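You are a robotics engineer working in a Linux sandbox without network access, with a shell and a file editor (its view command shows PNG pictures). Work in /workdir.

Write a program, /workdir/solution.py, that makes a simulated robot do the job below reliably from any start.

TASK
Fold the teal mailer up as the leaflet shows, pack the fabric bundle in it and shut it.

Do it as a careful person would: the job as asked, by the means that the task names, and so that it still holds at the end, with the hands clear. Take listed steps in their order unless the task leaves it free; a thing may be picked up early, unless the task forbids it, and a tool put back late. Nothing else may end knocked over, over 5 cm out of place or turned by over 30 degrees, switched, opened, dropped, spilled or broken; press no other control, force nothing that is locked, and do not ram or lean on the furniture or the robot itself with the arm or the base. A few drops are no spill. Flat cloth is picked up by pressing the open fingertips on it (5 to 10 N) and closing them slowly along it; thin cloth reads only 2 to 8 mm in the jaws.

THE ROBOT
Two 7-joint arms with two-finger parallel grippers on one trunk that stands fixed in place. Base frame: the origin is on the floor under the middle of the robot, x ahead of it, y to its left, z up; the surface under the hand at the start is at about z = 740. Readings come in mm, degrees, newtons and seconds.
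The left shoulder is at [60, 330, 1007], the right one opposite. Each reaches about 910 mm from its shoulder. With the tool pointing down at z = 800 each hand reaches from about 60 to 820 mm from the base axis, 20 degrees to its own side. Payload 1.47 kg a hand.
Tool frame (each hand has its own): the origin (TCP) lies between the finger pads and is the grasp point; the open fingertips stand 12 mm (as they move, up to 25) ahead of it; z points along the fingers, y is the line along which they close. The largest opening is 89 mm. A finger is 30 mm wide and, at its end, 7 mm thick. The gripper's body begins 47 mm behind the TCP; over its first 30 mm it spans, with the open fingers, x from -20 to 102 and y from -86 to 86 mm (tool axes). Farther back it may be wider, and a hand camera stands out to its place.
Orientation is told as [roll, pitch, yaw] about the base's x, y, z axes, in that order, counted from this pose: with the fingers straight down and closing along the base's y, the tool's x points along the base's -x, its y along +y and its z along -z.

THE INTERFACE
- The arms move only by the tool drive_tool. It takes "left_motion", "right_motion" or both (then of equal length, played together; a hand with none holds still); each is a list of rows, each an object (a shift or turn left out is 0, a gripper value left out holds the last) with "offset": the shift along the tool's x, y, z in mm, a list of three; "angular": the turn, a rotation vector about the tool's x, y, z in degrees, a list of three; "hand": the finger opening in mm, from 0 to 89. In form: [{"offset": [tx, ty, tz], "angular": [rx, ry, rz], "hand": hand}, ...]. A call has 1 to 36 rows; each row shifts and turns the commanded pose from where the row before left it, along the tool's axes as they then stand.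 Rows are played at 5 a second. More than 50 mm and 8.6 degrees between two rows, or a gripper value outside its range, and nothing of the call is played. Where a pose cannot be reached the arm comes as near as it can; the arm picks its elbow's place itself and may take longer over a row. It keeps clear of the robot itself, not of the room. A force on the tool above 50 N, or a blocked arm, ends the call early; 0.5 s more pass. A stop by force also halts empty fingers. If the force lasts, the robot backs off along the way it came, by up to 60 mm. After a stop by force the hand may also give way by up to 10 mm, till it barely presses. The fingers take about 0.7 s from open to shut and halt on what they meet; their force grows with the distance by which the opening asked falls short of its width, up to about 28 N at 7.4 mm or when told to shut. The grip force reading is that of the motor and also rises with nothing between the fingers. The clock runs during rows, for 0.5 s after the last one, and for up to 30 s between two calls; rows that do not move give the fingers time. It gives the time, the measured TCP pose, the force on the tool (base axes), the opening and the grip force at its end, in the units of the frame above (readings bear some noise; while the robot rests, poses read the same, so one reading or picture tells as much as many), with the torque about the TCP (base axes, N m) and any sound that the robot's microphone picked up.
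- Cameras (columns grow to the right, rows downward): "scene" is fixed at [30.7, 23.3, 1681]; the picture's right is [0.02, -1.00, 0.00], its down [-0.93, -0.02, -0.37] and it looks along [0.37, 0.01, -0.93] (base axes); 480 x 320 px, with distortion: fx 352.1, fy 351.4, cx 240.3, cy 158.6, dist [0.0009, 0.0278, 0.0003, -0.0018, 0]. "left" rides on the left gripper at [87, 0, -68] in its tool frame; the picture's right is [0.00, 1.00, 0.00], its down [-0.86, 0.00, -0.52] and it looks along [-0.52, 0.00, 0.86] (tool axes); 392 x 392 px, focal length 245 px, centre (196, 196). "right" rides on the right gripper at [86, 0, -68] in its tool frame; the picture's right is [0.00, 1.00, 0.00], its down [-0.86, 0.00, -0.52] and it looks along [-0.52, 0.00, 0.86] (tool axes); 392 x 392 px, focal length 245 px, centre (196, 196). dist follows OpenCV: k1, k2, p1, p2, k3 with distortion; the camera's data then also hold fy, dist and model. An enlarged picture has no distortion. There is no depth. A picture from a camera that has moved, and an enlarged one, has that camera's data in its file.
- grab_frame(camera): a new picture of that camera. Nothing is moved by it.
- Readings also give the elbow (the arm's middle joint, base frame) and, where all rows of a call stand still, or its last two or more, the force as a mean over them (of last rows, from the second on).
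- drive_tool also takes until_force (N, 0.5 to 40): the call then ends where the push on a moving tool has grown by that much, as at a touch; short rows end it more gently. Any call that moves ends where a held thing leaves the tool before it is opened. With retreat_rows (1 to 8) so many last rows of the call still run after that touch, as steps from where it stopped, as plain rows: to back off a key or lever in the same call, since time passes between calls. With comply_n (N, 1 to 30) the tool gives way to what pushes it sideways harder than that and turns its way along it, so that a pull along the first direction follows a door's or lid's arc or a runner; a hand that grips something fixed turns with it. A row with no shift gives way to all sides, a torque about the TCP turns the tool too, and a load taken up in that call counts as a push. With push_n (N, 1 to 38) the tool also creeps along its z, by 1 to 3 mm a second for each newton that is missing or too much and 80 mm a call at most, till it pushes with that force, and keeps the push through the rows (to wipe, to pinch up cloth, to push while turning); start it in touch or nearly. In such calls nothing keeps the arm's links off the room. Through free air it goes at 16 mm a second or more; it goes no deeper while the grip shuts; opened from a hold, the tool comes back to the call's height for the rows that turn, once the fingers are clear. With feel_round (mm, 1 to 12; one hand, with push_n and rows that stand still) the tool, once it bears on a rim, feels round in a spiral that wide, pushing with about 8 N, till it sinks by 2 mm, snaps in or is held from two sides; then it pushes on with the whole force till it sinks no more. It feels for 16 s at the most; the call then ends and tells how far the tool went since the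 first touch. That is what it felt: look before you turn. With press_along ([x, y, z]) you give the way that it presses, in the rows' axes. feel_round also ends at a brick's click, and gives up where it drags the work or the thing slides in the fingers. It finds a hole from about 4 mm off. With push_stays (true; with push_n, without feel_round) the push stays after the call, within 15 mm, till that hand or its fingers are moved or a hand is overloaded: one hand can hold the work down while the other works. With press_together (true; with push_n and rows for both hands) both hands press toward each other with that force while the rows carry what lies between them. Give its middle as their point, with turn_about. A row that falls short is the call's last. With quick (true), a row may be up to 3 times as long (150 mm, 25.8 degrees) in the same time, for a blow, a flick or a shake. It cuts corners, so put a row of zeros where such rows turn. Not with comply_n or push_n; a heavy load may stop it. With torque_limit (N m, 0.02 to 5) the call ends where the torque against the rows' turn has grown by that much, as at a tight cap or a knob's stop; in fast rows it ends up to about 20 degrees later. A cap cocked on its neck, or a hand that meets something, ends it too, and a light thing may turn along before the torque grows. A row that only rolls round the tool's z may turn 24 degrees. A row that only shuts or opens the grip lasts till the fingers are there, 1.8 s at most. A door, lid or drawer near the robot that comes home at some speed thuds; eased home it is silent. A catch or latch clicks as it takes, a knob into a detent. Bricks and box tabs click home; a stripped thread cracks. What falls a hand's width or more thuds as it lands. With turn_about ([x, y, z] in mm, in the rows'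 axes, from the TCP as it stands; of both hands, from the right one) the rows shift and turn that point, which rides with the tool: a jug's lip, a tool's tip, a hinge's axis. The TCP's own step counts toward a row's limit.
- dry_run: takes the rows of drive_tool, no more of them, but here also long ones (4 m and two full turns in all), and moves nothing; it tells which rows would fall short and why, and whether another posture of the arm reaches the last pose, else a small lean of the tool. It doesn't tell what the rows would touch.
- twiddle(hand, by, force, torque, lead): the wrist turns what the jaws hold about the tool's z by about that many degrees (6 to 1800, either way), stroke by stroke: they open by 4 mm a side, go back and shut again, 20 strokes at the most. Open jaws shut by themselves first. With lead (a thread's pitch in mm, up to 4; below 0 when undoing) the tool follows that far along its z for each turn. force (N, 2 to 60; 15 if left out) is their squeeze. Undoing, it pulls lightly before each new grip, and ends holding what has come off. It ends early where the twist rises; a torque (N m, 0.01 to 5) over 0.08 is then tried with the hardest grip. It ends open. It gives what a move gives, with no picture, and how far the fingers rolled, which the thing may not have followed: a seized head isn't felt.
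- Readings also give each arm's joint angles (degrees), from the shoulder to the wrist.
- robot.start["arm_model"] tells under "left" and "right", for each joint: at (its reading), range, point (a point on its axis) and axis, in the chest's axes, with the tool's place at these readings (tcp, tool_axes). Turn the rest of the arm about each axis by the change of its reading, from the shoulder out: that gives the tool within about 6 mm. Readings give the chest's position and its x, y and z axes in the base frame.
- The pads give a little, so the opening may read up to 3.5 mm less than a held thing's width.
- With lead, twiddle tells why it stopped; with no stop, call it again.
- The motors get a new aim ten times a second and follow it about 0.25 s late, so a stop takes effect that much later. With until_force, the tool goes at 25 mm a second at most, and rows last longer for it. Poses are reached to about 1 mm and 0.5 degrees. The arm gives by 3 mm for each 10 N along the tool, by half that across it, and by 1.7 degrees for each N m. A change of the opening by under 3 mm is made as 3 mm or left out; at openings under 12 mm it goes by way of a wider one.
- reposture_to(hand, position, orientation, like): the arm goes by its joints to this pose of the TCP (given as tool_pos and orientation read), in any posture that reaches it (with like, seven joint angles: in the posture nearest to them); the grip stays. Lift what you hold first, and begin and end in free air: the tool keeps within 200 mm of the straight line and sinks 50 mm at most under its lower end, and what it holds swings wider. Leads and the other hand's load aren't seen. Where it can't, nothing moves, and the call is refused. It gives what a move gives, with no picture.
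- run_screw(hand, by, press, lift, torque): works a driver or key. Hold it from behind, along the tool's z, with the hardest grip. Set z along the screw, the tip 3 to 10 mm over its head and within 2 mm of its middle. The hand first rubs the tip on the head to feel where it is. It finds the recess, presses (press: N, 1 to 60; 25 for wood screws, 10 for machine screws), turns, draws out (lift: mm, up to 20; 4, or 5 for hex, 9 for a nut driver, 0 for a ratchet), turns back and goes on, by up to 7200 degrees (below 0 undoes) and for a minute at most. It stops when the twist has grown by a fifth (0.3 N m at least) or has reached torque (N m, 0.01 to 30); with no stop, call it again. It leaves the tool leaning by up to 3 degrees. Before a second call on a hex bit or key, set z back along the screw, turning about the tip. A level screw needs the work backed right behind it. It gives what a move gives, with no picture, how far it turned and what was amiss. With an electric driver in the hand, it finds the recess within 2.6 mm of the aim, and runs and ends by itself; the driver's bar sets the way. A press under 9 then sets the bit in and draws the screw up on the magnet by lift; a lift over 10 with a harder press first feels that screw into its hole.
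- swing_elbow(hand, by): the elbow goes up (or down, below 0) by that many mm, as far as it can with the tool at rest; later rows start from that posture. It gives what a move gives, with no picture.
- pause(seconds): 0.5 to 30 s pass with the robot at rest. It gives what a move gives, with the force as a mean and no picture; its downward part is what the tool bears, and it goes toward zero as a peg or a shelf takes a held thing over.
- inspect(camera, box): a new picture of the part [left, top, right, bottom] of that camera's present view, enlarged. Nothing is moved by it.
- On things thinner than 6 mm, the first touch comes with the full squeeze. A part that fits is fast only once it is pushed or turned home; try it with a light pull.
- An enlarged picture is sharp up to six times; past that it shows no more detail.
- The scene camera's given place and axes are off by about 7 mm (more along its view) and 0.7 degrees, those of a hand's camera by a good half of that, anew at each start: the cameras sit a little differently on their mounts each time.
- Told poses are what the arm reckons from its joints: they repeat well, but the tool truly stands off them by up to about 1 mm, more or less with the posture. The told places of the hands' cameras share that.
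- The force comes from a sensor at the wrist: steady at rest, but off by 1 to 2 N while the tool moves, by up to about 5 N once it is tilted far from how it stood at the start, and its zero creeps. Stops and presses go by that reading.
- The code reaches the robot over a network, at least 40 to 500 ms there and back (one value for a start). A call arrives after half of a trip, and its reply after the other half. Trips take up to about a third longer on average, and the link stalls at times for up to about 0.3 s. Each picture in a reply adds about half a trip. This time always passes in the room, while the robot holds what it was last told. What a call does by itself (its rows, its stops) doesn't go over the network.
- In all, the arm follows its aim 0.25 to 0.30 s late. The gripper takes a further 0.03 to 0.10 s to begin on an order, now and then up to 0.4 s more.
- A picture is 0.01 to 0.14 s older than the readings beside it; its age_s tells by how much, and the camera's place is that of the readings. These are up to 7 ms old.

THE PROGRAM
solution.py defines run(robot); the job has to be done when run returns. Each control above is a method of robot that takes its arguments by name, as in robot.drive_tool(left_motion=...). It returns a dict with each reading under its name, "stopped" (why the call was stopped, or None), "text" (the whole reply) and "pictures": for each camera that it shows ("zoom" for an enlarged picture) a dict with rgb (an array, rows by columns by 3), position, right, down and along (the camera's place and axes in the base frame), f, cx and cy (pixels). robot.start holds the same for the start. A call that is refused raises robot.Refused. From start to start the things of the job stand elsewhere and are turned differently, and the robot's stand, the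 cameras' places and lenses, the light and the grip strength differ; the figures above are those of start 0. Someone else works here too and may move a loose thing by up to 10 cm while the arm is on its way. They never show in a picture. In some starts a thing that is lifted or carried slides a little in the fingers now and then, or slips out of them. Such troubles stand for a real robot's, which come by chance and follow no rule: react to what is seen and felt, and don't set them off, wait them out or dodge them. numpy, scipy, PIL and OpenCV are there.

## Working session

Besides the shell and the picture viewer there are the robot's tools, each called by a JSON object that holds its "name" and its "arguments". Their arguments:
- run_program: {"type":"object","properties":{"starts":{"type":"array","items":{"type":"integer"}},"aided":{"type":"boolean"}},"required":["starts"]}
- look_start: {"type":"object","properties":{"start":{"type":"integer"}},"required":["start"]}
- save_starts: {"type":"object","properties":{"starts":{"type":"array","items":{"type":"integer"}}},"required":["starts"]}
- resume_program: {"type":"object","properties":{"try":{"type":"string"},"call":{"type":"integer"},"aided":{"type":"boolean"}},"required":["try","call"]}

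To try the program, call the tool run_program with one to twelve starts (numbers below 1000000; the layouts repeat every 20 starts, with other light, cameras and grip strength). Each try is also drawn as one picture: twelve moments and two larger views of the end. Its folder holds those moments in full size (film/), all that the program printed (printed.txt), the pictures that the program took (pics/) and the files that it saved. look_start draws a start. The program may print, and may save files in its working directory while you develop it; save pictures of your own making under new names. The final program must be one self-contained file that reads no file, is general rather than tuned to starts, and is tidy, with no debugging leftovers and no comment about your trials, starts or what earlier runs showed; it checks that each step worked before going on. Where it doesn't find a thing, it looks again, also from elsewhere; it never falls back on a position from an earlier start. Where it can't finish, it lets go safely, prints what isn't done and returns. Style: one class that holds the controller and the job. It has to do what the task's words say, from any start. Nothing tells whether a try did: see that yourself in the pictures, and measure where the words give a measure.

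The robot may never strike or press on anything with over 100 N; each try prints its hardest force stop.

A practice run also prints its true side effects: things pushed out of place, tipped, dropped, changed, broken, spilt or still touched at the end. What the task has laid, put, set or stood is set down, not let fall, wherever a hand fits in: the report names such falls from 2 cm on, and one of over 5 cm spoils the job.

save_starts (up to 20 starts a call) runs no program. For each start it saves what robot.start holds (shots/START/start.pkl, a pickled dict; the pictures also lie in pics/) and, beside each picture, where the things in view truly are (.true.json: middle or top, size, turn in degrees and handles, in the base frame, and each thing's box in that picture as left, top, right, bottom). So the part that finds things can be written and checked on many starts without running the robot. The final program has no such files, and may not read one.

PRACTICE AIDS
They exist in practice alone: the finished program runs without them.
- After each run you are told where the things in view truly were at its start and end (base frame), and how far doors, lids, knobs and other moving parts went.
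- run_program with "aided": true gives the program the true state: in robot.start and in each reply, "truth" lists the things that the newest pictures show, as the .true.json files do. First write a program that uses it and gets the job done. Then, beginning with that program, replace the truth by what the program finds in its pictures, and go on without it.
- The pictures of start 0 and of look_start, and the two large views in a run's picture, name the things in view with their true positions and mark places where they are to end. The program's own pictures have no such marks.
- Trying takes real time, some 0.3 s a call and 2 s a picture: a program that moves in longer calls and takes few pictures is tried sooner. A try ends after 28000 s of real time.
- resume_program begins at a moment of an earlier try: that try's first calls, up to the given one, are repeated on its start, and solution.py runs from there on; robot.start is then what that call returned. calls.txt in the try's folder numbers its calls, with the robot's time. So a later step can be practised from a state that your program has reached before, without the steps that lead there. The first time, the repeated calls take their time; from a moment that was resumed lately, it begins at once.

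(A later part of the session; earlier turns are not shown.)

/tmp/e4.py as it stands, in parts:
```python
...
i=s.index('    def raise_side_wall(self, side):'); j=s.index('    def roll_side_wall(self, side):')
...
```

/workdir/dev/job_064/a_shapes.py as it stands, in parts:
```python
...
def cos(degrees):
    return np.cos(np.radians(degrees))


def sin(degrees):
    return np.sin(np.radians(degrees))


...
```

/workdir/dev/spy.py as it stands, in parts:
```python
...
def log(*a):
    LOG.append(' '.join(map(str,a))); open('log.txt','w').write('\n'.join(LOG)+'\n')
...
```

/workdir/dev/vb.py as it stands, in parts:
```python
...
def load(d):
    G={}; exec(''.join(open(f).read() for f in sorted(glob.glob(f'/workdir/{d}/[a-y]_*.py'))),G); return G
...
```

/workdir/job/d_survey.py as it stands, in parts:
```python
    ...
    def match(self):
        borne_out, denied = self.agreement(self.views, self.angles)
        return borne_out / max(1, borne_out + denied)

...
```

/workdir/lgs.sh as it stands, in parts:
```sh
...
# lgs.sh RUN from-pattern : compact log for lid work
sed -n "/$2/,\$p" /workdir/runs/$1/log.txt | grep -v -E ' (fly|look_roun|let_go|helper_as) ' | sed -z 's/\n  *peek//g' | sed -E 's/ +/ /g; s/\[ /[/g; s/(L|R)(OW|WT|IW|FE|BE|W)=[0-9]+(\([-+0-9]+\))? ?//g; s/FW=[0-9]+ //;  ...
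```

{"name": "run_program", "arguments": {"starts": [45,48,49,51,52,53,55,58], "aided": true}}

```text
start 45: the program ran to its end; ended at 858 s after 323 calls; force stops 2, the hardest at 50 N; side effects: none; picture: runs/065_start45/film.png
truly, at the start (base frame, mm): teal mailer middle [333.0, 139.0, 741.0], turned -100.0 degrees; fabric bundle middle [367.0, -167.0, 755.0], turned 56.0 degrees; teal mailer inside top [337.0, 139.0, 743.0], turned -100.0 degrees; teal mailer left back ear middle [429.0, 248.0, 741.0], turned to 0.0 degrees (shut 90.0, open 0.0); teal mailer left inner wall middle [363.0, 317.0, 741.0], turned to 0.0 degrees (shut 90.0, open 0.0); teal mailer left wall top middle [359.0, 291.0, 741.0], turned to 0.0 degrees (shut 90.0, open 0.0); teal mailer left outer wall middle [354.0, 265.0, 741.0], turned to 0.0 degrees (shut 90.0, open 0.0); teal mailer left lid wing middle [504.0, 221.0, 741.0], turned to 0.0 degrees (shut 90.0, open 0.0); teal mailer right lid wing middle [468.0, 6.0, 741.0], turned to 0.0 degrees (shut 90.0, open 0.0); teal mailer right back ear middle [388.0, 5.0, 741.0], turned to 0.0 degrees (shut 90.0, open 0.0); teal mailer left front ear middle [279.0, 273.0, 741.0], turned to -0.0 degrees (shut 90.0, open 0.0); teal mailer right inner wall middle [304.0, -38.0, 741.0], turned to 0.0 degrees (shut 90.0, open 0.0); teal mailer right wall top middle [308.0, -12.0, 741.0], turned to 0.0 degrees (shut 90.0, open 0.0); teal mailer right outer wall middle [312.0, 14.0, 741.0], turned to 0.0 degrees (shut 90.0, open 0.0); teal mailer back wall middle [410.0, 126.0, 741.0], turned to -0.0 degrees (shut 90.0, open 0.0); teal mailer lid middle [485.0, 114.0, 741.0], turned to -0.0 degrees (shut 90.0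, open 0.0)
truly, at the end (base frame, mm): teal mailer inside top [375.0, 0.0, 743.0], turned -90.0 degrees; teal mailer left wall top middle [370.0, 100.0, 788.0], turned to 90.8 degrees (shut 90.0, open 0.0); teal mailer left lid wing middle [370.0, 92.0, 769.0], turned to 88.6 degrees (shut 90.0, open 0.0); teal mailer right wall top middle [371.0, -101.0, 789.0], turned to 90.0 degrees (shut 90.0, open 0.0); teal mailer left outer wall middle [370.0, 103.0, 765.0], turned to 89.4 degrees (shut 90.0, open 0.0); teal mailer left inner wall middle [370.0, 96.0, 765.0], turned to 88.4 degrees (shut 90.0, open 0.0); teal mailer lid middle [371.0, 0.0, 786.0], turned to 90.9 degrees (shut 90.0, open 0.0); teal mailer right lid wing middle [371.0, -93.0, 769.0], turned to 88.6 degrees (shut 90.0, open 0.0); teal mailer right outer wall middle [371.0, -104.0, 765.0], turned to 89.4 degrees (shut 90.0, open 0.0); teal mailer right inner wall middle [371.0, -97.0, 765.0], turned to 89.2 degrees (shut 90.0, open 0.0); teal mailer back wall middle [424.0, 0.0, 765.0], turned to 91.6 degrees (shut 90.0, open 0.0); teal mailer front wall middle [316.0, -1.0, 765.0], turned to 88.9 degrees (shut 90.0, open 0.0); teal mailer tuck flap middle [319.0, -1.0, 764.0], turned to 88.5 degrees (shut 90.0, open 0.0); leaflet middle [738.0, 133.0, 873.0], turned -82.0 degrees
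truly, parts that move: teal mailer left back ear turns from 90 (shut) to 0 (open) degrees: 0 at the start, -63.8 to 120.1 on the way, 89.4 at the end; teal mailer left inner wall turns from 90 (shut) to 0 (open) degrees: 0 at the start, 0 to 109.6 on the way, 88.4 at the end; teal mailer left wall top turns from 90 (shut) to 0 (open) degrees: 0 at the start, 0 to 92.6 on the way, 90.8 at the end; teal mailer left outer wall turns from 90 (shut) to 0 (open) degrees: 0 at the start, 0 to 90.6 on the way, 89.4 at the end; teal mailer left lid wing turns from 90 (shut) to 0 (open) degrees: 0 at the start, 0 to 88.6 on the way, 88.6 at the end; teal mailer right lid wing turns from 90 (shut) to 0 (open) degrees: 0 at the start, 0 to 88.6 on the way, 88.6 at the end; teal mailer right back ear turns from 90 (shut) to 0 (open) degrees: 0 at the start, -63.8 to 120.5 on the way, 89.5 at the end; teal mailer left front ear turns from 90 (shut) to 0 (open) degrees: -0 at the start, -69.6 to 149.9 on the way, 89.4 at the end
The mailer is folded, packed and shut.

start 48: the program ran to its end; ended at 845 s after 324 calls; force stops 3, the hardest at 50 N; side effects: none; picture: runs/065_start48/film.png
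truly, at the start (base frame, mm): teal mailer middle [331.0, 24.0, 741.0], turned -66.0 degrees; fabric bundle middle [541.0, -98.0, 755.0], turned 131.0 degrees; teal mailer inside top [335.0, 25.0, 743.0], turned -66.0 degrees; teal mailer right inner wall middle [405.0, -141.0, 741.0], turned to 0.0 degrees (shut 90.0, open 0.0); teal mailer right back ear middle [451.0, -57.0, 741.0], turned to 0.0 degrees (shut 90.0, open 0.0); teal mailer right wall top middle [394.0, -117.0, 741.0], turned to 0.0 degrees (shut 90.0, open 0.0); teal mailer right outer wall middle [383.0, -92.0, 741.0], turned to 0.0 degrees (shut 90.0, open 0.0); teal mailer right lid wing middle [517.0, -12.0, 741.0], turned to 0.0 degrees (shut 90.0, open 0.0); teal mailer left lid wing middle [428.0, 186.0, 741.0], turned to 0.0 degrees (shut 90.0, open 0.0); teal mailer right front ear middle [312.0, -120.0, 741.0], turned to -0.0 degrees (shut 90.0, open 0.0); teal mailer left back ear middle [350.0, 167.0, 741.0], turned to 0.0 degrees (shut 90.0, open 0.0); teal mailer lid middle [471.0, 87.0, 741.0], turned to -0.0 degrees (shut 90.0, open 0.0); teal mailer back wall middle [402.0, 56.0, 741.0], turned to -0.0 degrees (shut 90.0, open 0.0); teal mailer tuck flap middle [537.0, 116.0, 741.0], turned to -0.0 degrees (shut 90.0, open 0.0); teal mailer left outer wall middle [279.0, 140.0, 741.0], turned to 0.0 degrees (shut 90.0, open 0.0); teal mailer left wall top middle [268.0, 164.0, 741.0], turned to 0.0 degrees (shut 90.0, open 0.0)
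truly, at the end (base frame, mm): teal mailer left wall top middle [368.0, 99.0, 789.0], turned to 87.9 degrees (shut 90.0, open 0.0); teal mailer left lid wing middle [367.0, 91.0, 769.0], turned to 90.1 degrees (shut 90.0, open 0.0); teal mailer right wall top middle [369.0, -101.0, 789.0], turned to 89.0 degrees (shut 90.0, open 0.0); teal mailer left outer wall middle [367.0, 102.0, 765.0], turned to 89.4 degrees (shut 90.0, open 0.0); teal mailer left inner wall middle [368.0, 95.0, 766.0], turned to 91.2 degrees (shut 90.0, open 0.0); teal mailer lid middle [368.0, -1.0, 786.0], turned to 91.1 degrees (shut 90.0, open 0.0); teal mailer right lid wing middle [368.0, -94.0, 769.0], turned to 88.6 degrees (shut 90.0, open 0.0); teal mailer right outer wall middle [369.0, -105.0, 765.0], turned to 89.4 degrees (shut 90.0, open 0.0); teal mailer right inner wall middle [369.0, -98.0, 766.0], turned to 90.2 degrees (shut 90.0, open 0.0); teal mailer back wall middle [421.0, -1.0, 765.0], turned to 91.4 degrees (shut 90.0, open 0.0); teal mailer front wall middle [314.0, -1.0, 765.0], turned to 89.0 degrees (shut 90.0, open 0.0); teal mailer tuck flap middle [317.0, -2.0, 764.0], turned to 88.4 degrees (shut 90.0, open 0.0); leaflet middle [717.0, 206.0, 873.0], turned -95.0 degrees
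truly, parts that move: teal mailer right inner wall turns from 90 (shut) to 0 (open) degrees: 0 at the start, 0 to 109.3 on the way, 90.2 at the end; teal mailer right back ear turns from 90 (shut) to 0 (open) degrees: 0 at the start, -68.1 to 119.9 on the way, 89.4 at the end; teal mailer right wall top turns from 90 (shut) to 0 (open) degrees: 0 at the start, -0.3 to 90.1 on the way, 89 at the end; teal mailer right outer wall turns from 90 (shut) to 0 (open) degrees: 0 at the start, -0.6 to 90.6 on the way, 89.4 at the end; teal mailer right lid wing turns from 90 (shut) to 0 (open) degrees: 0 at the start, 0 to 88.6 on the way, 88.6 at the end; teal mailer left lid wing turns from 90 (shut) to 0 (open) degrees: 0 at the start, 0 to 90.2 on the way, 90.1 at the end; teal mailer right front ear turns from 90 (shut) to 0 (open) degrees: -0 at the start, -71 to 153.4 on the way, 89.4 at the end; teal mailer left back ear turns from 90 (shut) to 0 (open) degrees: 0 at the start, -68.1 to 117.5 on the way, 89.4 at the end
The mailer is folded, packed and shut.

start 49: the program ran to its end; ended at 785 s after 315 calls; force stops 0; side effects: none; picture: runs/065_start49/film.png
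truly, at the start (base frame, mm): teal mailer middle [334.0, 140.0, 741.0], turned -72.0 degrees; fabric bundle middle [457.0, -162.0, 755.0], turned -6.0 degrees; teal mailer inside top [338.0, 142.0, 743.0], turned -72.0 degrees; teal mailer right inner wall middle [388.0, -31.0, 741.0], turned to 0.0 degrees (shut 90.0, open 0.0); teal mailer right wall top middle [380.0, -6.0, 741.0], turned to 0.0 degrees (shut 90.0, open 0.0); teal mailer right outer wall middle [372.0, 19.0, 741.0], turned to 0.0 degrees (shut 90.0, open 0.0); teal mailer right back ear middle [444.0, 46.0, 741.0], turned to 0.0 degrees (shut 90.0, open 0.0); teal mailer right front ear middle [299.0, 0.0, 741.0], turned to -0.0 degrees (shut 90.0, open 0.0); teal mailer right lid wing middle [515.0, 83.0, 741.0], turned to 0.0 degrees (shut 90.0, open 0.0); teal mailer left back ear middle [370.0, 281.0, 741.0], turned to 0.0 degrees (shut 90.0, open 0.0); teal mailer left outer wall middle [296.0, 261.0, 741.0], turned to 0.0 degrees (shut 90.0, open 0.0); teal mailer left wall top middle [288.0, 287.0, 741.0], turned to 0.0 degrees (shut 90.0, open 0.0); teal mailer left inner wall middle [280.0, 312.0, 741.0], turned to 0.0 degrees (shut 90.0, open 0.0); teal mailer left lid wing middle [449.0, 291.0, 741.0], turned to 0.0 degrees (shut 90.0, open 0.0); teal mailer back wall middle [408.0, 164.0, 741.0], turned to -0.0 degrees (shut 90.0, open 0.0); leaflet middle [705.0, 73.0, 873.0], turned -102.0 degrees
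truly, at the end (base frame, mm): teal mailer inside top [375.0, 2.0, 743.0], turned -89.0 degrees; teal mailer left wall top middle [370.0, 103.0, 789.0], turned to 88.1 degrees (shut 90.0, open 0.0); teal mailer left lid wing middle [369.0, 95.0, 769.0], turned to 88.6 degrees (shut 90.0, open 0.0); teal mailer right wall top middle [372.0, -98.0, 789.0], turned to 89.4 degrees (shut 90.0, open 0.0); teal mailer left outer wall middle [370.0, 106.0, 765.0], turned to 89.4 degrees (shut 90.0, open 0.0); teal mailer left inner wall middle [370.0, 99.0, 766.0], turned to 91.0 degrees (shut 90.0, open 0.0); teal mailer lid middle [371.0, 2.0, 786.0], turned to 91.1 degrees (shut 90.0, open 0.0); teal mailer right lid wing middle [372.0, -90.0, 769.0], turned to 88.6 degrees (shut 90.0, open 0.0); teal mailer right outer wall middle [372.0, -101.0, 765.0], turned to 89.4 degrees (shut 90.0, open 0.0); teal mailer right inner wall middle [372.0, -94.0, 766.0], turned to 89.7 degrees (shut 90.0, open 0.0); teal mailer back wall middle [424.0, 3.0, 765.0], turned to 91.4 degrees (shut 90.0, open 0.0); teal mailer front wall middle [317.0, 2.0, 765.0], turned to 89.1 degrees (shut 90.0, open 0.0); teal mailer tuck flap middle [320.0, 2.0, 764.0], turned to 88.3 degrees (shut 90.0, open 0.0); leaflet middle [734.0, 201.0, 873.0], turned -110.0 degrees
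truly, parts that move: teal mailer right inner wall turns from 90 (shut) to 0 (open) degrees: 0 at the start, 0 to 108.8 on the way, 89.7 at the end; teal mailer right wall top turns from 90 (shut) to 0 (open) degrees: 0 at the start, -0.5 to 99.1 on the way, 89.4 at the end; teal mailer right outer wall turns from 90 (shut) to 0 (open) degrees: 0 at the start, -0.4 to 90.6 on the way, 89.4 at the end; teal mailer right back ear turns from 90 (shut) to 0 (open) degrees: 0 at the start, -64.1 to 121.3 on the way, 89.4 at the end; teal mailer right front ear turns from 90 (shut) to 0 (open) degrees: -0 at the start, -65.6 to 153.5 on the way, 89.4 at the end; teal mailer right lid wing turns from 90 (shut) to 0 (open) degrees: 0 at the start, 0 to 88.6 on the way, 88.6 at the end; teal mailer left back ear turns from 90 (shut) to 0 (open) degrees: 0 at the start, -64.1 to 113.4 on the way, 89.4 at the end; teal mailer left outer wall turns from 90 (shut) to 0 (open) degrees: 0 at the start, 0 to 90.6 on the way, 89.4 at the end
The mailer is folded, packed and shut.

start 51: the program ran to its end; ended at 749 s after 302 calls; force stops 0; side effects: none; picture: runs/065_start51/film.png
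truly, at the start (base frame, mm): teal mailer middle [336.0, 136.0, 741.0], turned -104.0 degrees; fabric bundle middle [509.0, -288.0, 755.0], turned -32.0 degrees; teal mailer inside top [340.0, 136.0, 743.0], turned -104.0 degrees; teal mailer left back ear middle [440.0, 237.0, 741.0], turned to 0.0 degrees (shut 90.0, open 0.0); teal mailer left lid wing middle [513.0, 204.0, 741.0], turned to 0.0 degrees (shut 90.0, open 0.0); teal mailer left outer wall middle [367.0, 260.0, 741.0], turned to 0.0 degrees (shut 90.0, open 0.0); teal mailer left wall top middle [374.0, 286.0, 741.0], turned to 0.0 degrees (shut 90.0, open 0.0); teal mailer left inner wall middle [380.0, 311.0, 741.0], turned to 0.0 degrees (shut 90.0, open 0.0); leaflet middle [713.0, 170.0, 873.0], turned -81.0 degrees; teal mailer back wall middle [411.0, 118.0, 741.0], turned to -0.0 degrees (shut 90.0, open 0.0); teal mailer lid middle [485.0, 99.0, 741.0], turned to -0.0 degrees (shut 90.0, open 0.0); teal mailer right lid wing middle [460.0, -7.0, 741.0], turned to 0.0 degrees (shut 90.0, open 0.0); teal mailer tuck flap middle [555.0, 81.0, 741.0], turned to -0.0 degrees (shut 90.0, open 0.0); teal mailer right back ear middle [380.0, -2.0, 741.0], turned to 0.0 degrees (shut 90.0, open 0.0); teal mailer left front ear middle [292.0, 274.0, 741.0], turned to -0.0 degrees (shut 90.0, open 0.0); teal mailer right inner wall middle [292.0, -38.0, 741.0], turned to 0.0 degrees (shut 90.0, open 0.0)
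truly, at the end (base frame, mm): teal mailer left wall top middle [372.0, 102.0, 789.0], turned to 87.6 degrees (shut 90.0, open 0.0); teal mailer left lid wing middle [372.0, 94.0, 769.0], turned to 88.6 degrees (shut 90.0, open 0.0); teal mailer right wall top middle [371.0, -99.0, 788.0], turned to 90.9 degrees (shut 90.0, open 0.0); teal mailer left outer wall middle [372.0, 105.0, 765.0], turned to 89.4 degrees (shut 90.0, open 0.0); teal mailer left inner wall middle [372.0, 98.0, 766.0], turned to 91.5 degrees (shut 90.0, open 0.0); teal mailer lid middle [372.0, 1.0, 786.0], turned to 91.0 degrees (shut 90.0, open 0.0); teal mailer right lid wing middle [371.0, -91.0, 769.0], turned to 89.2 degrees (shut 90.0, open 0.0); teal mailer right outer wall middle [371.0, -102.0, 765.0], turned to 89.4 degrees (shut 90.0, open 0.0); teal mailer right inner wall middle [371.0, -95.0, 765.0], turned to 88.2 degrees (shut 90.0, open 0.0); teal mailer back wall middle [425.0, 1.0, 765.0], turned to 91.5 degrees (shut 90.0, open 0.0); teal mailer front wall middle [317.0, 2.0, 765.0], turned to 89.0 degrees (shut 90.0, open 0.0); leaflet middle [713.0, 170.0, 873.0], turned -81.0 degrees
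truly, parts that move: teal mailer left back ear turns from 90 (shut) to 0 (open) degrees: 0 at the start, -55.3 to 119 on the way, 89.4 at the end; teal mailer left lid wing turns from 90 (shut) to 0 (open) degrees: 0 at the start, 0 to 88.6 on the way, 88.6 at the end; teal mailer left outer wall turns from 90 (shut) to 0 (open) degrees: 0 at the start, 0 to 90.6 on the way, 89.4 at the end; teal mailer left wall top turns from 90 (shut) to 0 (open) degrees: 0 at the start, 0 to 88.9 on the way, 87.6 at the end; teal mailer left inner wall turns from 90 (shut) to 0 (open) degrees: 0 at the start, 0 to 110 on the way, 91.5 at the end; teal mailer back wall turns from 90 (shut) to 0 (open) degrees: -0 at the start, -0 to 157 on the way, 91.5 at the end; teal mailer lid turns from 90 (shut) to 0 (open) degrees: -0 at the start, -19.4 to 91.1 on the way, 91 at the end; teal mailer right lid wing turns from 90 (shut) to 0 (open) degrees: 0 at the start, 0 to 89.3 on the way, 89.2 at the end
The mailer is folded, packed and shut.

start 52: the program ran to its end; ended at 844 s after 321 calls; force stops 0; side effects: none; picture: runs/065_start52/film.png
truly, at the start (base frame, mm): teal mailer middle [353.0, 68.0, 741.0], turned -62.0 degrees; fabric bundle middle [438.0, -305.0, 755.0], turned -49.0 degrees; teal mailer inside top [356.0, 70.0, 743.0], turned -62.0 degrees; teal mailer lid middle [488.0, 139.0, 741.0], turned to -0.0 degrees (shut 90.0, open 0.0); teal mailer tuck flap middle [553.0, 173.0, 741.0], turned to -0.0 degrees (shut 90.0, open 0.0); teal mailer left lid wing middle [439.0, 236.0, 741.0], turned to 0.0 degrees (shut 90.0, open 0.0); teal mailer back wall middle [421.0, 104.0, 741.0], turned to -0.0 degrees (shut 90.0, open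 0.0); teal mailer left back ear middle [363.0, 212.0, 741.0], turned to 0.0 degrees (shut 90.0, open 0.0); teal mailer right lid wing middle [540.0, 44.0, 741.0], turned to 0.0 degrees (shut 90.0, open 0.0); teal mailer right back ear middle [477.0, -6.0, 741.0], turned to 0.0 degrees (shut 90.0, open 0.0); teal mailer left outer wall middle [294.0, 180.0, 741.0], turned to 0.0 degrees (shut 90.0, open 0.0); teal mailer left wall top middle [281.0, 204.0, 741.0], turned to 0.0 degrees (shut 90.0, open 0.0); teal mailer left inner wall middle [269.0, 227.0, 741.0], turned to 0.0 degrees (shut 90.0, open 0.0); leaflet middle [770.0, 72.0, 873.0], turned -79.0 degrees; teal mailer right inner wall middle [436.0, -92.0, 741.0], turned to 0.0 degrees (shut 90.0, open 0.0); teal mailer right wall top middle [424.0, -68.0, 741.0], turned to 0.0 degrees (shut 90.0, open 0.0)
truly, at the end (base frame, mm): teal mailer inside top [376.0, 1.0, 743.0], turned -88.0 degrees; teal mailer left wall top middle [369.0, 101.0, 789.0], turned to 88.2 degrees (shut 90.0, open 0.0); teal mailer left lid wing middle [369.0, 94.0, 769.0], turned to 88.7 degrees (shut 90.0, open 0.0); teal mailer right wall top middle [375.0, -99.0, 789.0], turned to 88.5 degrees (shut 90.0, open 0.0); teal mailer left outer wall middle [369.0, 105.0, 765.0], turned to 89.4 degrees (shut 90.0, open 0.0); teal mailer left inner wall middle [369.0, 98.0, 766.0], turned to 91.0 degrees (shut 90.0, open 0.0); teal mailer lid middle [373.0, 1.0, 786.0], turned to 91.1 degrees (shut 90.0, open 0.0); teal mailer right lid wing middle [375.0, -91.0, 769.0], turned to 88.6 degrees (shut 90.0, open 0.0); teal mailer right outer wall middle [375.0, -102.0, 765.0], turned to 89.4 degrees (shut 90.0, open 0.0); teal mailer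 right inner wall middle [375.0, -95.0, 766.0], turned to 90.6 degrees (shut 90.0, open 0.0); teal mailer back wall middle [426.0, 3.0, 765.0], turned to 91.4 degrees (shut 90.0, open 0.0); teal mailer front wall middle [318.0, 0.0, 765.0], turned to 89.1 degrees (shut 90.0, open 0.0); leaflet middle [770.0, 72.0, 873.0], turned -79.0 degrees
truly, parts that move: teal mailer lid turns from 90 (shut) to 0 (open) degrees: -0 at the start, -19.8 to 91.1 on the way, 91.1 at the end; teal mailer tuck flap turns from 90 (shut) to 0 (open) degrees: -0 at the start, -0.2 to 112.8 on the way, 88.3 at the end; teal mailer left lid wing turns from 90 (shut) to 0 (open) degrees: 0 at the start, 0 to 88.8 on the way, 88.7 at the end; teal mailer back wall turns from 90 (shut) to 0 (open) degrees: -0 at the start, -0 to 160 on the way, 91.4 at the end; teal mailer left back ear turns from 90 (shut) to 0 (open) degrees: 0 at the start, -65.9 to 122.6 on the way, 89.4 at the end; teal mailer right lid wing turns from 90 (shut) to 0 (open) degrees: 0 at the start, 0 to 88.6 on the way, 88.6 at the end; teal mailer right back ear turns from 90 (shut) to 0 (open) degrees: 0 at the start, -65.9 to 118.1 on the way, 89.5 at the end; teal mailer left outer wall turns from 90 (shut) to 0 (open) degrees: 0 at the start, 0 to 90.6 on the way, 89.4 at the end
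The mailer is folded, packed and shut.

start 53: the program ran to its end; ended at 803 s after 314 calls; force stops 0; side effects: none; picture: runs/065_start53/film.png
truly, at the start (base frame, mm): teal mailer middle [366.0, 114.0, 741.0], turned -62.0 degrees; fabric bundle middle [477.0, -174.0, 755.0], turned -153.0 degrees; teal mailer inside top [370.0, 116.0, 743.0], turned -62.0 degrees; teal mailer back wall middle [435.0, 150.0, 741.0], turned to -0.0 degrees (shut 90.0, open 0.0); teal mailer left back ear middle [377.0, 258.0, 741.0], turned to 0.0 degrees (shut 90.0, open 0.0); teal mailer left lid wing middle [454.0, 282.0, 741.0], turned to 0.0 degrees (shut 90.0, open 0.0); teal mailer lid middle [503.0, 185.0, 741.0], turned to -0.0 degrees (shut 90.0, open 0.0); teal mailer right inner wall middle [450.0, -46.0, 741.0], turned to 0.0 degrees (shut 90.0, open 0.0); teal mailer left outer wall middle [308.0, 226.0, 741.0], turned to 0.0 degrees (shut 90.0, open 0.0); teal mailer right wall top middle [438.0, -23.0, 741.0], turned to 0.0 degrees (shut 90.0, open 0.0); teal mailer left wall top middle [295.0, 250.0, 741.0], turned to 0.0 degrees (shut 90.0, open 0.0); teal mailer right outer wall middle [425.0, 1.0, 741.0], turned to 0.0 degrees (shut 90.0, open 0.0); teal mailer right front ear middle [356.0, -31.0, 741.0], turned to -0.0 degrees (shut 90.0, open 0.0); teal mailer left inner wall middle [283.0, 274.0, 741.0], turned to 0.0 degrees (shut 90.0, open 0.0); teal mailer tuck flap middle [567.0, 218.0, 741.0], turned to -0.0 degrees (shut 90.0, open 0.0); teal mailer front wall middle [298.0, 78.0, 741.0], turned to 0.0 degrees (shut 90.0, open 0.0)
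truly, at the end (base frame, mm): teal mailer inside top [377.0, -2.0, 743.0], turned -89.0 degrees; teal mailer left wall top middle [372.0, 98.0, 788.0], turned to 91.1 degrees (shut 90.0, open 0.0); teal mailer left lid wing middle [371.0, 90.0, 769.0], turned to 88.6 degrees (shut 90.0, open 0.0); teal mailer right wall top middle [375.0, -102.0, 789.0], turned to 89.9 degrees (shut 90.0, open 0.0); teal mailer left outer wall middle [372.0, 102.0, 765.0], turned to 89.4 degrees (shut 90.0, open 0.0); teal mailer left inner wall middle [372.0, 94.0, 765.0], turned to 88.0 degrees (shut 90.0, open 0.0); teal mailer lid middle [374.0, -2.0, 786.0], turned to 91.0 degrees (shut 90.0, open 0.0); teal mailer right lid wing middle [375.0, -94.0, 769.0], turned to 88.6 degrees (shut 90.0, open 0.0); teal mailer right outer wall middle [375.0, -106.0, 765.0], turned to 89.4 degrees (shut 90.0, open 0.0); teal mailer right inner wall middle [375.0, -98.0, 765.0], turned to 89.3 degrees (shut 90.0, open 0.0); teal mailer back wall middle [427.0, -1.0, 765.0], turned to 91.5 degrees (shut 90.0, open 0.0); teal mailer front wall middle [319.0, -3.0, 765.0], turned to 89.0 degrees (shut 90.0, open 0.0); teal mailer tuck flap middle [322.0, -3.0, 764.0], turned to 88.5 degrees (shut 90.0, open 0.0); leaflet middle [775.0, 95.0, 873.0], turned -79.0 degrees
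truly, parts that move: teal mailer back wall turns from 90 (shut) to 0 (open) degrees: -0 at the start, -0 to 157.8 on the way, 91.5 at the end; teal mailer left back ear turns from 90 (shut) to 0 (open) degrees: 0 at the start, -58.4 to 122.3 on the way, 89.4 at the end; teal mailer left lid wing turns from 90 (shut) to 0 (open) degrees: 0 at the start, 0 to 88.6 on the way, 88.6 at the end; teal mailer lid turns from 90 (shut) to 0 (open) degrees: -0 at the start, -20.1 to 91 on the way, 91 at the end; teal mailer right inner wall turns from 90 (shut) to 0 (open) degrees: 0 at the start, 0 to 102.1 on the way, 89.3 at the end; teal mailer left outer wall turns from 90 (shut) to 0 (open) degrees: 0 at the start, 0 to 90.6 on the way, 89.4 at the end; teal mailer right wall top turns from 90 (shut) to 0 (open) degrees: 0 at the start, -0.4 to 90.7 on the way, 89.9 at the end; teal mailer left wall top turns from 90 (shut) to 0 (open) degrees: 0 at the start, 0 to 91.6 on the way, 91.1 at the end
The mailer is folded, packed and shut.

start 55: the program ran to its end; ended at 855 s after 313 calls; force stops 2, the hardest at 50 N; side effects: none; picture: runs/065_start55/film.png
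truly, at the start (base frame, mm): teal mailer middle [398.0, 80.0, 741.0], turned -92.0 degrees; fabric bundle middle [529.0, -235.0, 755.0], turned 160.0 degrees; teal mailer inside top [402.0, 80.0, 743.0], turned -92.0 degrees; teal mailer left back ear middle [478.0, 201.0, 741.0], turned to 0.0 degrees (shut 90.0, open 0.0); teal mailer back wall middle [475.0, 78.0, 741.0], turned to -0.0 degrees (shut 90.0, open 0.0); teal mailer left outer wall middle [402.0, 207.0, 741.0], turned to 0.0 degrees (shut 90.0, open 0.0); teal mailer left wall top middle [403.0, 234.0, 741.0], turned to 0.0 degrees (shut 90.0, open 0.0); teal mailer left lid wing middle [556.0, 184.0, 741.0], turned to 0.0 degrees (shut 90.0, open 0.0); teal mailer left inner wall middle [403.0, 260.0, 741.0], turned to 0.0 degrees (shut 90.0, open 0.0); teal mailer lid middle [551.0, 75.0, 741.0], turned to -0.0 degrees (shut 90.0, open 0.0); teal mailer left front ear middle [325.0, 206.0, 741.0], turned to -0.0 degrees (shut 90.0, open 0.0); teal mailer front wall middle [320.0, 83.0, 741.0], turned to 0.0 degrees (shut 90.0, open 0.0); teal mailer right back ear middle [470.0, -45.0, 741.0], turned to 0.0 degrees (shut 90.0, open 0.0); teal mailer right outer wall middle [394.0, -47.0, 741.0], turned to 0.0 degrees (shut 90.0, open 0.0); teal mailer tuck flap middle [623.0, 73.0, 741.0], turned to -0.0 degrees (shut 90.0, open 0.0); teal mailer right lid wing middle [549.0, -34.0, 741.0], turned to 0.0 degrees (shut 90.0, open 0.0)
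truly, at the end (base frame, mm): teal mailer inside top [378.0, 2.0, 743.0], turned -89.0 degrees; teal mailer left wall top middle [371.0, 102.0, 789.0], turned to 86.3 degrees (shut 90.0, open 0.0); teal mailer right wall top middle [376.0, -98.0, 789.0], turned to 89.6 degrees (shut 90.0, open 0.0); teal mailer left lid wing middle [371.0, 94.0, 769.0], turned to 88.6 degrees (shut 90.0, open 0.0); teal mailer left outer wall middle [371.0, 106.0, 765.0], turned to 89.4 degrees (shut 90.0, open 0.0); teal mailer left inner wall middle [371.0, 98.0, 766.0], turned to 92.8 degrees (shut 90.0, open 0.0); teal mailer lid middle [374.0, 2.0, 786.0], turned to 91.1 degrees (shut 90.0, open 0.0); teal mailer right lid wing middle [376.0, -89.0, 769.0], turned to 91.8 degrees (shut 90.0, open 0.0); teal mailer right outer wall middle [376.0, -101.0, 765.0], turned to 89.4 degrees (shut 90.0, open 0.0); teal mailer right inner wall middle [376.0, -94.0, 766.0], turned to 89.5 degrees (shut 90.0, open 0.0); teal mailer back wall middle [427.0, 3.0, 765.0], turned to 91.4 degrees (shut 90.0, open 0.0); teal mailer front wall middle [319.0, 1.0, 765.0], turned to 89.1 degrees (shut 90.0, open 0.0); teal mailer tuck flap middle [322.0, 1.0, 764.0], turned to 88.3 degrees (shut 90.0, open 0.0); leaflet middle [779.0, 83.0, 873.0], turned -101.0 degrees
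truly, parts that move: teal mailer left back ear turns from 90 (shut) to 0 (open) degrees: 0 at the start, -69.7 to 119.3 on the way, 89.4 at the end; teal mailer back wall turns from 90 (shut) to 0 (open) degrees: -0 at the start, -0 to 160.8 on the way, 91.4 at the end; teal mailer left outer wall turns from 90 (shut) to 0 (open) degrees: 0 at the start, 0 to 90.6 on the way, 89.4 at the end; teal mailer left wall top turns from 90 (shut) to 0 (open) degrees: 0 at the start, 0 to 86.9 on the way, 86.3 at the end; teal mailer left lid wing turns from 90 (shut) to 0 (open) degrees: 0 at the start, 0 to 88.6 on the way, 88.6 at the end; teal mailer left inner wall turns from 90 (shut) to 0 (open) degrees: 0 at the start, 0 to 109.9 on the way, 92.8 at the end; teal mailer lid turns from 90 (shut) to 0 (open) degrees: -0 at the start, -17.6 to 91.2 on the way, 91.1 at the end; teal mailer left front ear turns from 90 (shut) to 0 (open) degrees: -0 at the start, -68.4 to 150.5 on the way, 89.4 at the end
Trouble while trying to raise the right wall: stopped in row 8 (right hand): the force on the tool passed its limit at 50 N (the readings are from after the stop); the commanded pose is now the measured one
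The mailer is folded, packed and shut.

start 58: the program ran to its end; ended at 731 s after 300 calls; force stops 1, the hardest at 50 N; side effects: none; picture: runs/065_start58/film.png
truly, at the start (base frame, mm): teal mailer middle [338.0, -8.0, 741.0], turned -107.0 degrees; fabric bundle middle [490.0, -317.0, 755.0], turned 32.0 degrees; teal mailer inside top [341.0, -10.0, 743.0], turned -107.0 degrees; teal mailer right back ear middle [373.0, -149.0, 741.0], turned to 0.0 degrees (shut 90.0, open 0.0); teal mailer right lid wing middle [453.0, -159.0, 741.0], turned to 0.0 degrees (shut 90.0, open 0.0); teal mailer right inner wall middle [283.0, -180.0, 741.0], turned to 0.0 degrees (shut 90.0, open 0.0); teal mailer right wall top middle [291.0, -155.0, 741.0], turned to 0.0 degrees (shut 90.0, open 0.0); teal mailer left outer wall middle [376.0, 113.0, 741.0], turned to 0.0 degrees (shut 90.0, open 0.0); teal mailer left wall top middle [384.0, 138.0, 741.0], turned to 0.0 degrees (shut 90.0, open 0.0); teal mailer right outer wall middle [299.0, -130.0, 741.0], turned to 0.0 degrees (shut 90.0, open 0.0); teal mailer left back ear middle [447.0, 86.0, 741.0], turned to 0.0 degrees (shut 90.0, open 0.0); teal mailer left inner wall middle [392.0, 163.0, 741.0], turned to 0.0 degrees (shut 90.0, open 0.0); teal mailer left front ear middle [302.0, 132.0, 741.0], turned to -0.0 degrees (shut 90.0, open 0.0); teal mailer back wall middle [412.0, -32.0, 741.0], turned to -0.0 degrees (shut 90.0, open 0.0); teal mailer front wall middle [264.0, 15.0, 741.0], turned to 0.0 degrees (shut 90.0, open 0.0); teal mailer left lid wing middle [518.0, 49.0, 741.0], turned to 0.0 degrees (shut 90.0, open 0.0)
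truly, at the end (base frame, mm): teal mailer inside top [374.0, 1.0, 743.0], turned -90.0 degrees; teal mailer left wall top middle [369.0, 101.0, 789.0], turned to 87.3 degrees (shut 90.0, open 0.0); teal mailer left lid wing middle [369.0, 93.0, 769.0], turned to 88.6 degrees (shut 90.0, open 0.0); teal mailer right wall top middle [370.0, -99.0, 789.0], turned to 89.5 degrees (shut 90.0, open 0.0); teal mailer left outer wall middle [369.0, 104.0, 765.0], turned to 89.4 degrees (shut 90.0, open 0.0); teal mailer left inner wall middle [369.0, 97.0, 766.0], turned to 91.9 degrees (shut 90.0, open 0.0); teal mailer lid middle [370.0, 1.0, 786.0], turned to 91.1 degrees (shut 90.0, open 0.0); teal mailer right lid wing middle [369.0, -92.0, 769.0], turned to 88.6 degrees (shut 90.0, open 0.0); teal mailer right outer wall middle [370.0, -103.0, 765.0], turned to 89.4 degrees (shut 90.0, open 0.0); teal mailer right inner wall middle [370.0, -96.0, 766.0], turned to 89.6 degrees (shut 90.0, open 0.0); teal mailer back wall middle [423.0, 1.0, 765.0], turned to 91.4 degrees (shut 90.0, open 0.0); teal mailer front wall middle [315.0, 1.0, 765.0], turned to 89.0 degrees (shut 90.0, open 0.0); teal mailer tuck flap middle [318.0, 1.0, 764.0], turned to 88.4 degrees (shut 90.0, open 0.0); leaflet middle [804.0, 66.0, 873.0], turned -91.0 degrees
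truly, parts that move: teal mailer right back ear turns from 90 (shut) to 0 (open) degrees: 0 at the start, -74.3 to 120.1 on the way, 89.4 at the end; teal mailer right lid wing turns from 90 (shut) to 0 (open) degrees: 0 at the start, 0 to 88.6 on the way, 88.6 at the end; teal mailer right inner wall turns from 90 (shut) to 0 (open) degrees: 0 at the start, 0 to 101.3 on the way, 89.6 at the end; teal mailer right wall top turns from 90 (shut) to 0 (open) degrees: 0 at the start, -0.4 to 89.9 on the way, 89.5 at the end; teal mailer left outer wall turns from 90 (shut) to 0 (open) degrees: 0 at the start, 0 to 90.6 on the way, 89.4 at the end; teal mailer left wall top turns from 90 (shut) to 0 (open) degrees: 0 at the start, 0 to 88.7 on the way, 87.3 at the end; teal mailer right outer wall turns from 90 (shut) to 0 (open) degrees: 0 at the start, -0.7 to 90.6 on the way, 89.4 at the end; teal mailer left back ear turns from 90 (shut) to 0 (open) degrees: 0 at the start, -74.3 to 120.6 on the way, 89.4 at the end
The mailer is folded, packed and shut.
```

```bash
cd /workdir; cp -r job dev/job_065; cat > dev/st.sh <<'EOF'
#!/bin/bash
# st.sh PREFIX: repeated steps and force stops of a batch
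for d in /workdir/runs/$1*; do echo "== ${d##*start} $(grep -E '^#[0-9]' $d/log.txt | sed -E 's/^#[0-9]+ call [0-9]+ t[0-9]+ ([^:]*):.*/\1/' | uniq -c | awk '$1>1' | tr -s ' \n' ' ')"; awk '/passed its limit/{match($0,/row [0-9]+ \([a-z]+/); p=substr($0,RSTART,RLENGTH); next} p&&/^  [0-9]/{print "   ",p,$0; p=""}' $d/log.txt | sed -E 's/ +/ /g; s/\[ /[/g' | cut -c1-130; done
EOF
chmod +x dev/st.sh; dev/st.sh 065; python3 - <<'EOF'
import pickle,glob,numpy as np
for run in sorted(glob.glob('/workdir/runs/06[1345]_*')):
    last={}
    for f in sorted(glob.glob(run+'/sv*.pkl')):
        S=pickle.load(open(f,'rb'))
        for n in ('leaflet',):
            b=S['things'].get(n)
            if b:
                if n in last and np.linalg.norm(np.subtract(b['centre'],last[n][0]['centre']))>2: print(run[-11:],n,last[n][1],last[n][0]['centre'],last[n][0]['yaw'],'->',S['name'],b['centre'],b['yaw'],b.get('size'))
                last[n]=b,S['name']
EOF
```

```text
== 45 
 row 29 (right 176 roll_side H[-10.3 99.3 16.8]F[1.7 -2.6 -5.6]g10 O[-17.7 -39.9 4. ]F[-1.6 -2.1 17.3]g0
== 48 
 row 6 (right 184 roll_side H[-10.7 98.9 17.5]F[1.3 -7.1 -6. ]g10 O[-17.8 -38.5 3.8]F[-3.4 1.5 18.6]g0
== 49 
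== 51 
== 52 
== 53 
== 55  2 raise the right wall 
 row 7 (right 160 roll_side H[-11.4 99.6 17.5]F[0.4 -9.5 -6. ]g10 O[-17.3 -35.6 4.3]F[-1.2 6.4 15. ]g0
 row 8 (right 185 raise_sid H[-11.9 156.2 27.1]F[0.3 0.9 -0.2]g0 O[-17.3 -42.5 4.1]F[-0.8 -1.3 3.4]g0
== 58 
 row 7 (right 157 roll_side H[-10.8 100.8 17.9]F[1.2 -6.6 -5.2]g10 O[-17.1 -38.3 3.7]F[-1.8 1.2 18.4]g0
061_start23 leaflet pack the bundle [714.0, 35.0, 873.0] -104.0 -> shut the lid [734.0, 192.0, 873.0] -111.0 [420.0, 193.0, 265.0]
064_start43 leaflet lower the lid [714.0, 35.0, 873.0] -104.0 -> shut the lid [731.0, 197.0, 873.0] -112.0 [420.0, 193.0, 265.0]
065_start49 leaflet lower the lid [709.0, 73.0, 873.0] -101.0 -> shut the lid [734.0, 201.0, 873.0] -110.0 [420.0, 193.0, 265.0]
```

```bash
cd /workdir; python3 - <<'EOF'
import json,glob,numpy as np
for st in range(20):
    T={t['name']:t for f in glob.glob(f'/workdir/shots/{st}/pics/*.true.json') for t in json.load(open(f))['things']}
    L=T.get('leaflet')
    if not L: print(st,'-'); continue
    if st==0: print(L)
    y=np.radians(L['yaw']); w=np.array([np.cos(y),np.sin(y)]); d=np.array([-np.sin(y),np.cos(y)]); d*=np.sign(d[0])
    c=np.array(L['centre'][:2]); a,b=c-d*L['size'][1]/2+w*210,c-d*L['size'][1]/2-w*210
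    print(st,c,L['yaw'],'front edge',a.round(),b.round(),'x at y=0: %.0f'%np.interp(0,[a[1],b[1]],[a[0],b[0]]))
EOF
sed -n 1,60p dev/geo.py
```

```text
{'name': 'leaflet', 'centre': [744.0, 90.0, 873.0], 'size': [420.0, 193.0, 265.0], 'yaw': -95.0, 'tilt': 0, 'foot_top_z': [740.0, 1005.0], 'box': [0, 239, 233, 392]}
0 [744.  90.] -95.0 front edge [ 630. -111.] [666. 308.] x at y=0: 639
1 -
2 -
3 [714.  35.] -104.0 front edge [ 570. -145.] [671. 262.] x at y=0: 606
4 -
5 [738. 133.] -82.0 front edge [672. -88.] [613. 328.] x at y=0: 659
6 -
7 [734. 186.] -72.0 front edge [707. -44.] [577. 356.] x at y=0: 693
8 -
9 -
10 -
11 [713. 170.] -81.0 front edge [651. -53.] [585. 362.] x at y=0: 642
12 -
13 -
14 -
15 -
16 -
17 -
18 -
19 -
"offline clearance / reach checker"
import sys; sys.path.insert(0,'/workdir/dev')
from lib import *
import kin, warnings; warnings.simplefilter('ignore')
from scipy.spatial import cKDTree as KD
from functools import lru_cache
def shell(x,y,z,st=4):
    G=np.stack(np.meshgrid(*[np.linspace(a,b,max(2,int(abs(b-a)/st)+2)) for a,b in (x,y,z)],indexing='ij'),-1)
    m=np.ones(G.shape[:3],bool); m[1:-1,1:-1,1:-1]=False; return G[m]
@lru_cache(None)
def parts(g):
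    t=tipz(g); f=[];k=[]
    for s in np.arange(0,92,3):
        w=15 if s<37 else 20
        for sg in (-1,1): (f if s<37 else k).append(shell((-w,w),(sg*(g/2 if s<60 else 10),sg*(g/2+min(41.5,6+.5*s))),(t-s,t-s),3))
    b=[shell((-20,20),(-40,40),(-47,-65))]
    for z in np.arange(65,172,5):
        w=np.interp(z,(65,130),(24,37.5)); q=shell((-w,w),(-55,55),(-z,-z),5); b.append(q[(abs(q[:,0])>w-1)|(abs(q[:,1])>54)|(z==65)])
    b.append(shell((-48,-20),(-17,17),(-75,-120)))
    b.append(np.array([(44*np.cos(a),44*np.sin(a),-z) for z in range(172,290,6) for a in np.linspace(0,6.28,40)]))
    c=[shell((72,102),(-15,15),(-53,-85))]+[shell((x-4,x+4),(-5,5),(z,z)) for x,z in zip(np.linspace(80,37,14),np.linspace(-80,-140,14))]
    return dict(finger=np.vstack(f),knuckle=np.vstack(k),body=np.vstack(b),camera=np.vstack(c))
def cloud(p,R,g): return {n:p+q@R.T for n,q in parts(int(round(g))).items()}
def poly(P,st=2.5):
    P=np.array(P,np.float32); lo,hi=P.min(0),P.max(0)
    G=np.stack(np.meshgrid(np.linspace(lo[0],hi[0],int((hi[0]-lo[0])/st)+2),np.linspace(lo[1],hi[1],int((hi[1]-lo[1])/st)+2)),-1).reshape(-1,2)
    G=np.array([q for q in G if cv2.pointPolygonTest(P,(float(q[0]),float(q[1])),True)>-.1]); return np.c_[G,np.full(len(G),1.5)]
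rect=lambda a,b,c,d:[(a,c),(b,c),(b,d),(a,d)]
PAN={'base':(None,None,None,rect(-54,54,-103,103)),'FW':('base',(-54,0),(0,1,0),rect(-101,-54,-101,101)),'BW':('base',(54,0),(0,-1,0),rect(54,101,-101,101)),
 'L':('BW',(101,0),(0,-1,0),rect(101,205.7,-93.5,93.5)),'TF':('L',(205.7,0),(0,-1,0),[(205.7,-88),(230,-88),(243,-82),(248,-70),(248,70),(243,82),(230,88),(205.7,88)])}
for n,s in (('L',1),('R',-1)):
    ear=lambda k:[(k*58,s*100),(k*100,s*100),(k*98,s*126),(k*83,s*152),(k*61,s*152)]
    PAN.update({n+'FE':('FW',(0,s*99.8),(s,0,0),ear(-1)),n+'BE':('BW',(0,s*99.8),(s,0,0),ear(1)),
     n+'LW':('L',(0,s*92),(s,0,0),[(106,s*92),(110,s*100),(116,s*110),(126,s*120),(150,s*132),(188,s*132),(201,s*118),(201,s*92)]),
     n+'OW':('base',(0,s*103.2),(s,0,0),rect(-56,56,s*103.2,s*150.2)),n+'WT':(n+'OW',(0,s*150.2),(s,0,0),rect(-54,54,s*150.2,s*157)),
     n+'IW':(n+'WT',(0,s*157),(s,0,0),[(-53,s*157),(53,s*157),(49,s*204),(38,s*207),(-38,s*207),(-49,s*204)])})
PTS={n:poly(v[3]) for n,v in PAN.items()}
def panels(ang,F):
    T={}; out={}
    for n,(par,P,ax,_) in PAN.items():
        if par is None: T[n]=(F.M,F.o)
        else:
            Q=rot(ax,ang.get(n,0)); P=A(*P,1.5); R,t=T[par]; T[n]=(R@Q,R@(P-Q@P)+t)
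        out[n]=PTS[n]@T[n][0].T+T[n][1]
    return out
def gap(a,b): return KD(b).query(a)[0].min()
def box_gap(C,ang,F,skip=()):
    P=panels(ang,F); t={n:KD(c) for n,c in C.items()}
    return min((t[n].query(q)[0].min()-1.5,n,m) for n in C for m,q in P.items() if (n,m) not in skip and m not in skip)
class Fake:
    fake=True
    def __init__(s):
        s.q={h:kin.ik(h,A(400,SG[h]*230,980),R0,[18,-10,0,130,0,60,-162])[0] for h in SG}; s.P={h:(A(400,SG[h]*230,980),R0) for h in SG}; s.g={h:89 for h in SG}
        s.t=0; s.reset(); s.start=s.read()
    box=None
    def setbox(s,ang,F,skip=()):
        P={n:q for n,q in panels(ang,F).items() if n not in skip}; s.box=(KD(np.vstack(list(P.values()))),np.concatenate([[n]*len(q) for n,q in P.items()]))
    def reset(s): s.w={}
    def worst(s,k,v):
        if k not in s.w or v<s.w[k]: s.w[k]=v
```

```bash
cd /workdir && ls runs/065_start49/film; python3 - <<'EOF'
import cv2,glob,numpy as np
f=sorted(glob.glob('/workdir/runs/065_start49/film/*.png'))
ims=[cv2.imread(x) for x in f]
print([i.shape for i in ims][:2])
cv2.imwrite('/workdir/a.png',np.hstack([cv2.resize(ims[k],(600,400)) for k in (0,8)]))
EOF
```

```text
00_0s.png
01_30s.png
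02_51s.png
03_87s.png
04_112s.png
05_176s.png
06_237s.png
07_338s.png
08_419s.png
09_589s.png
10_675s.png
11_785s.png
[(400, 640, 3), (400, 640, 3)]
```

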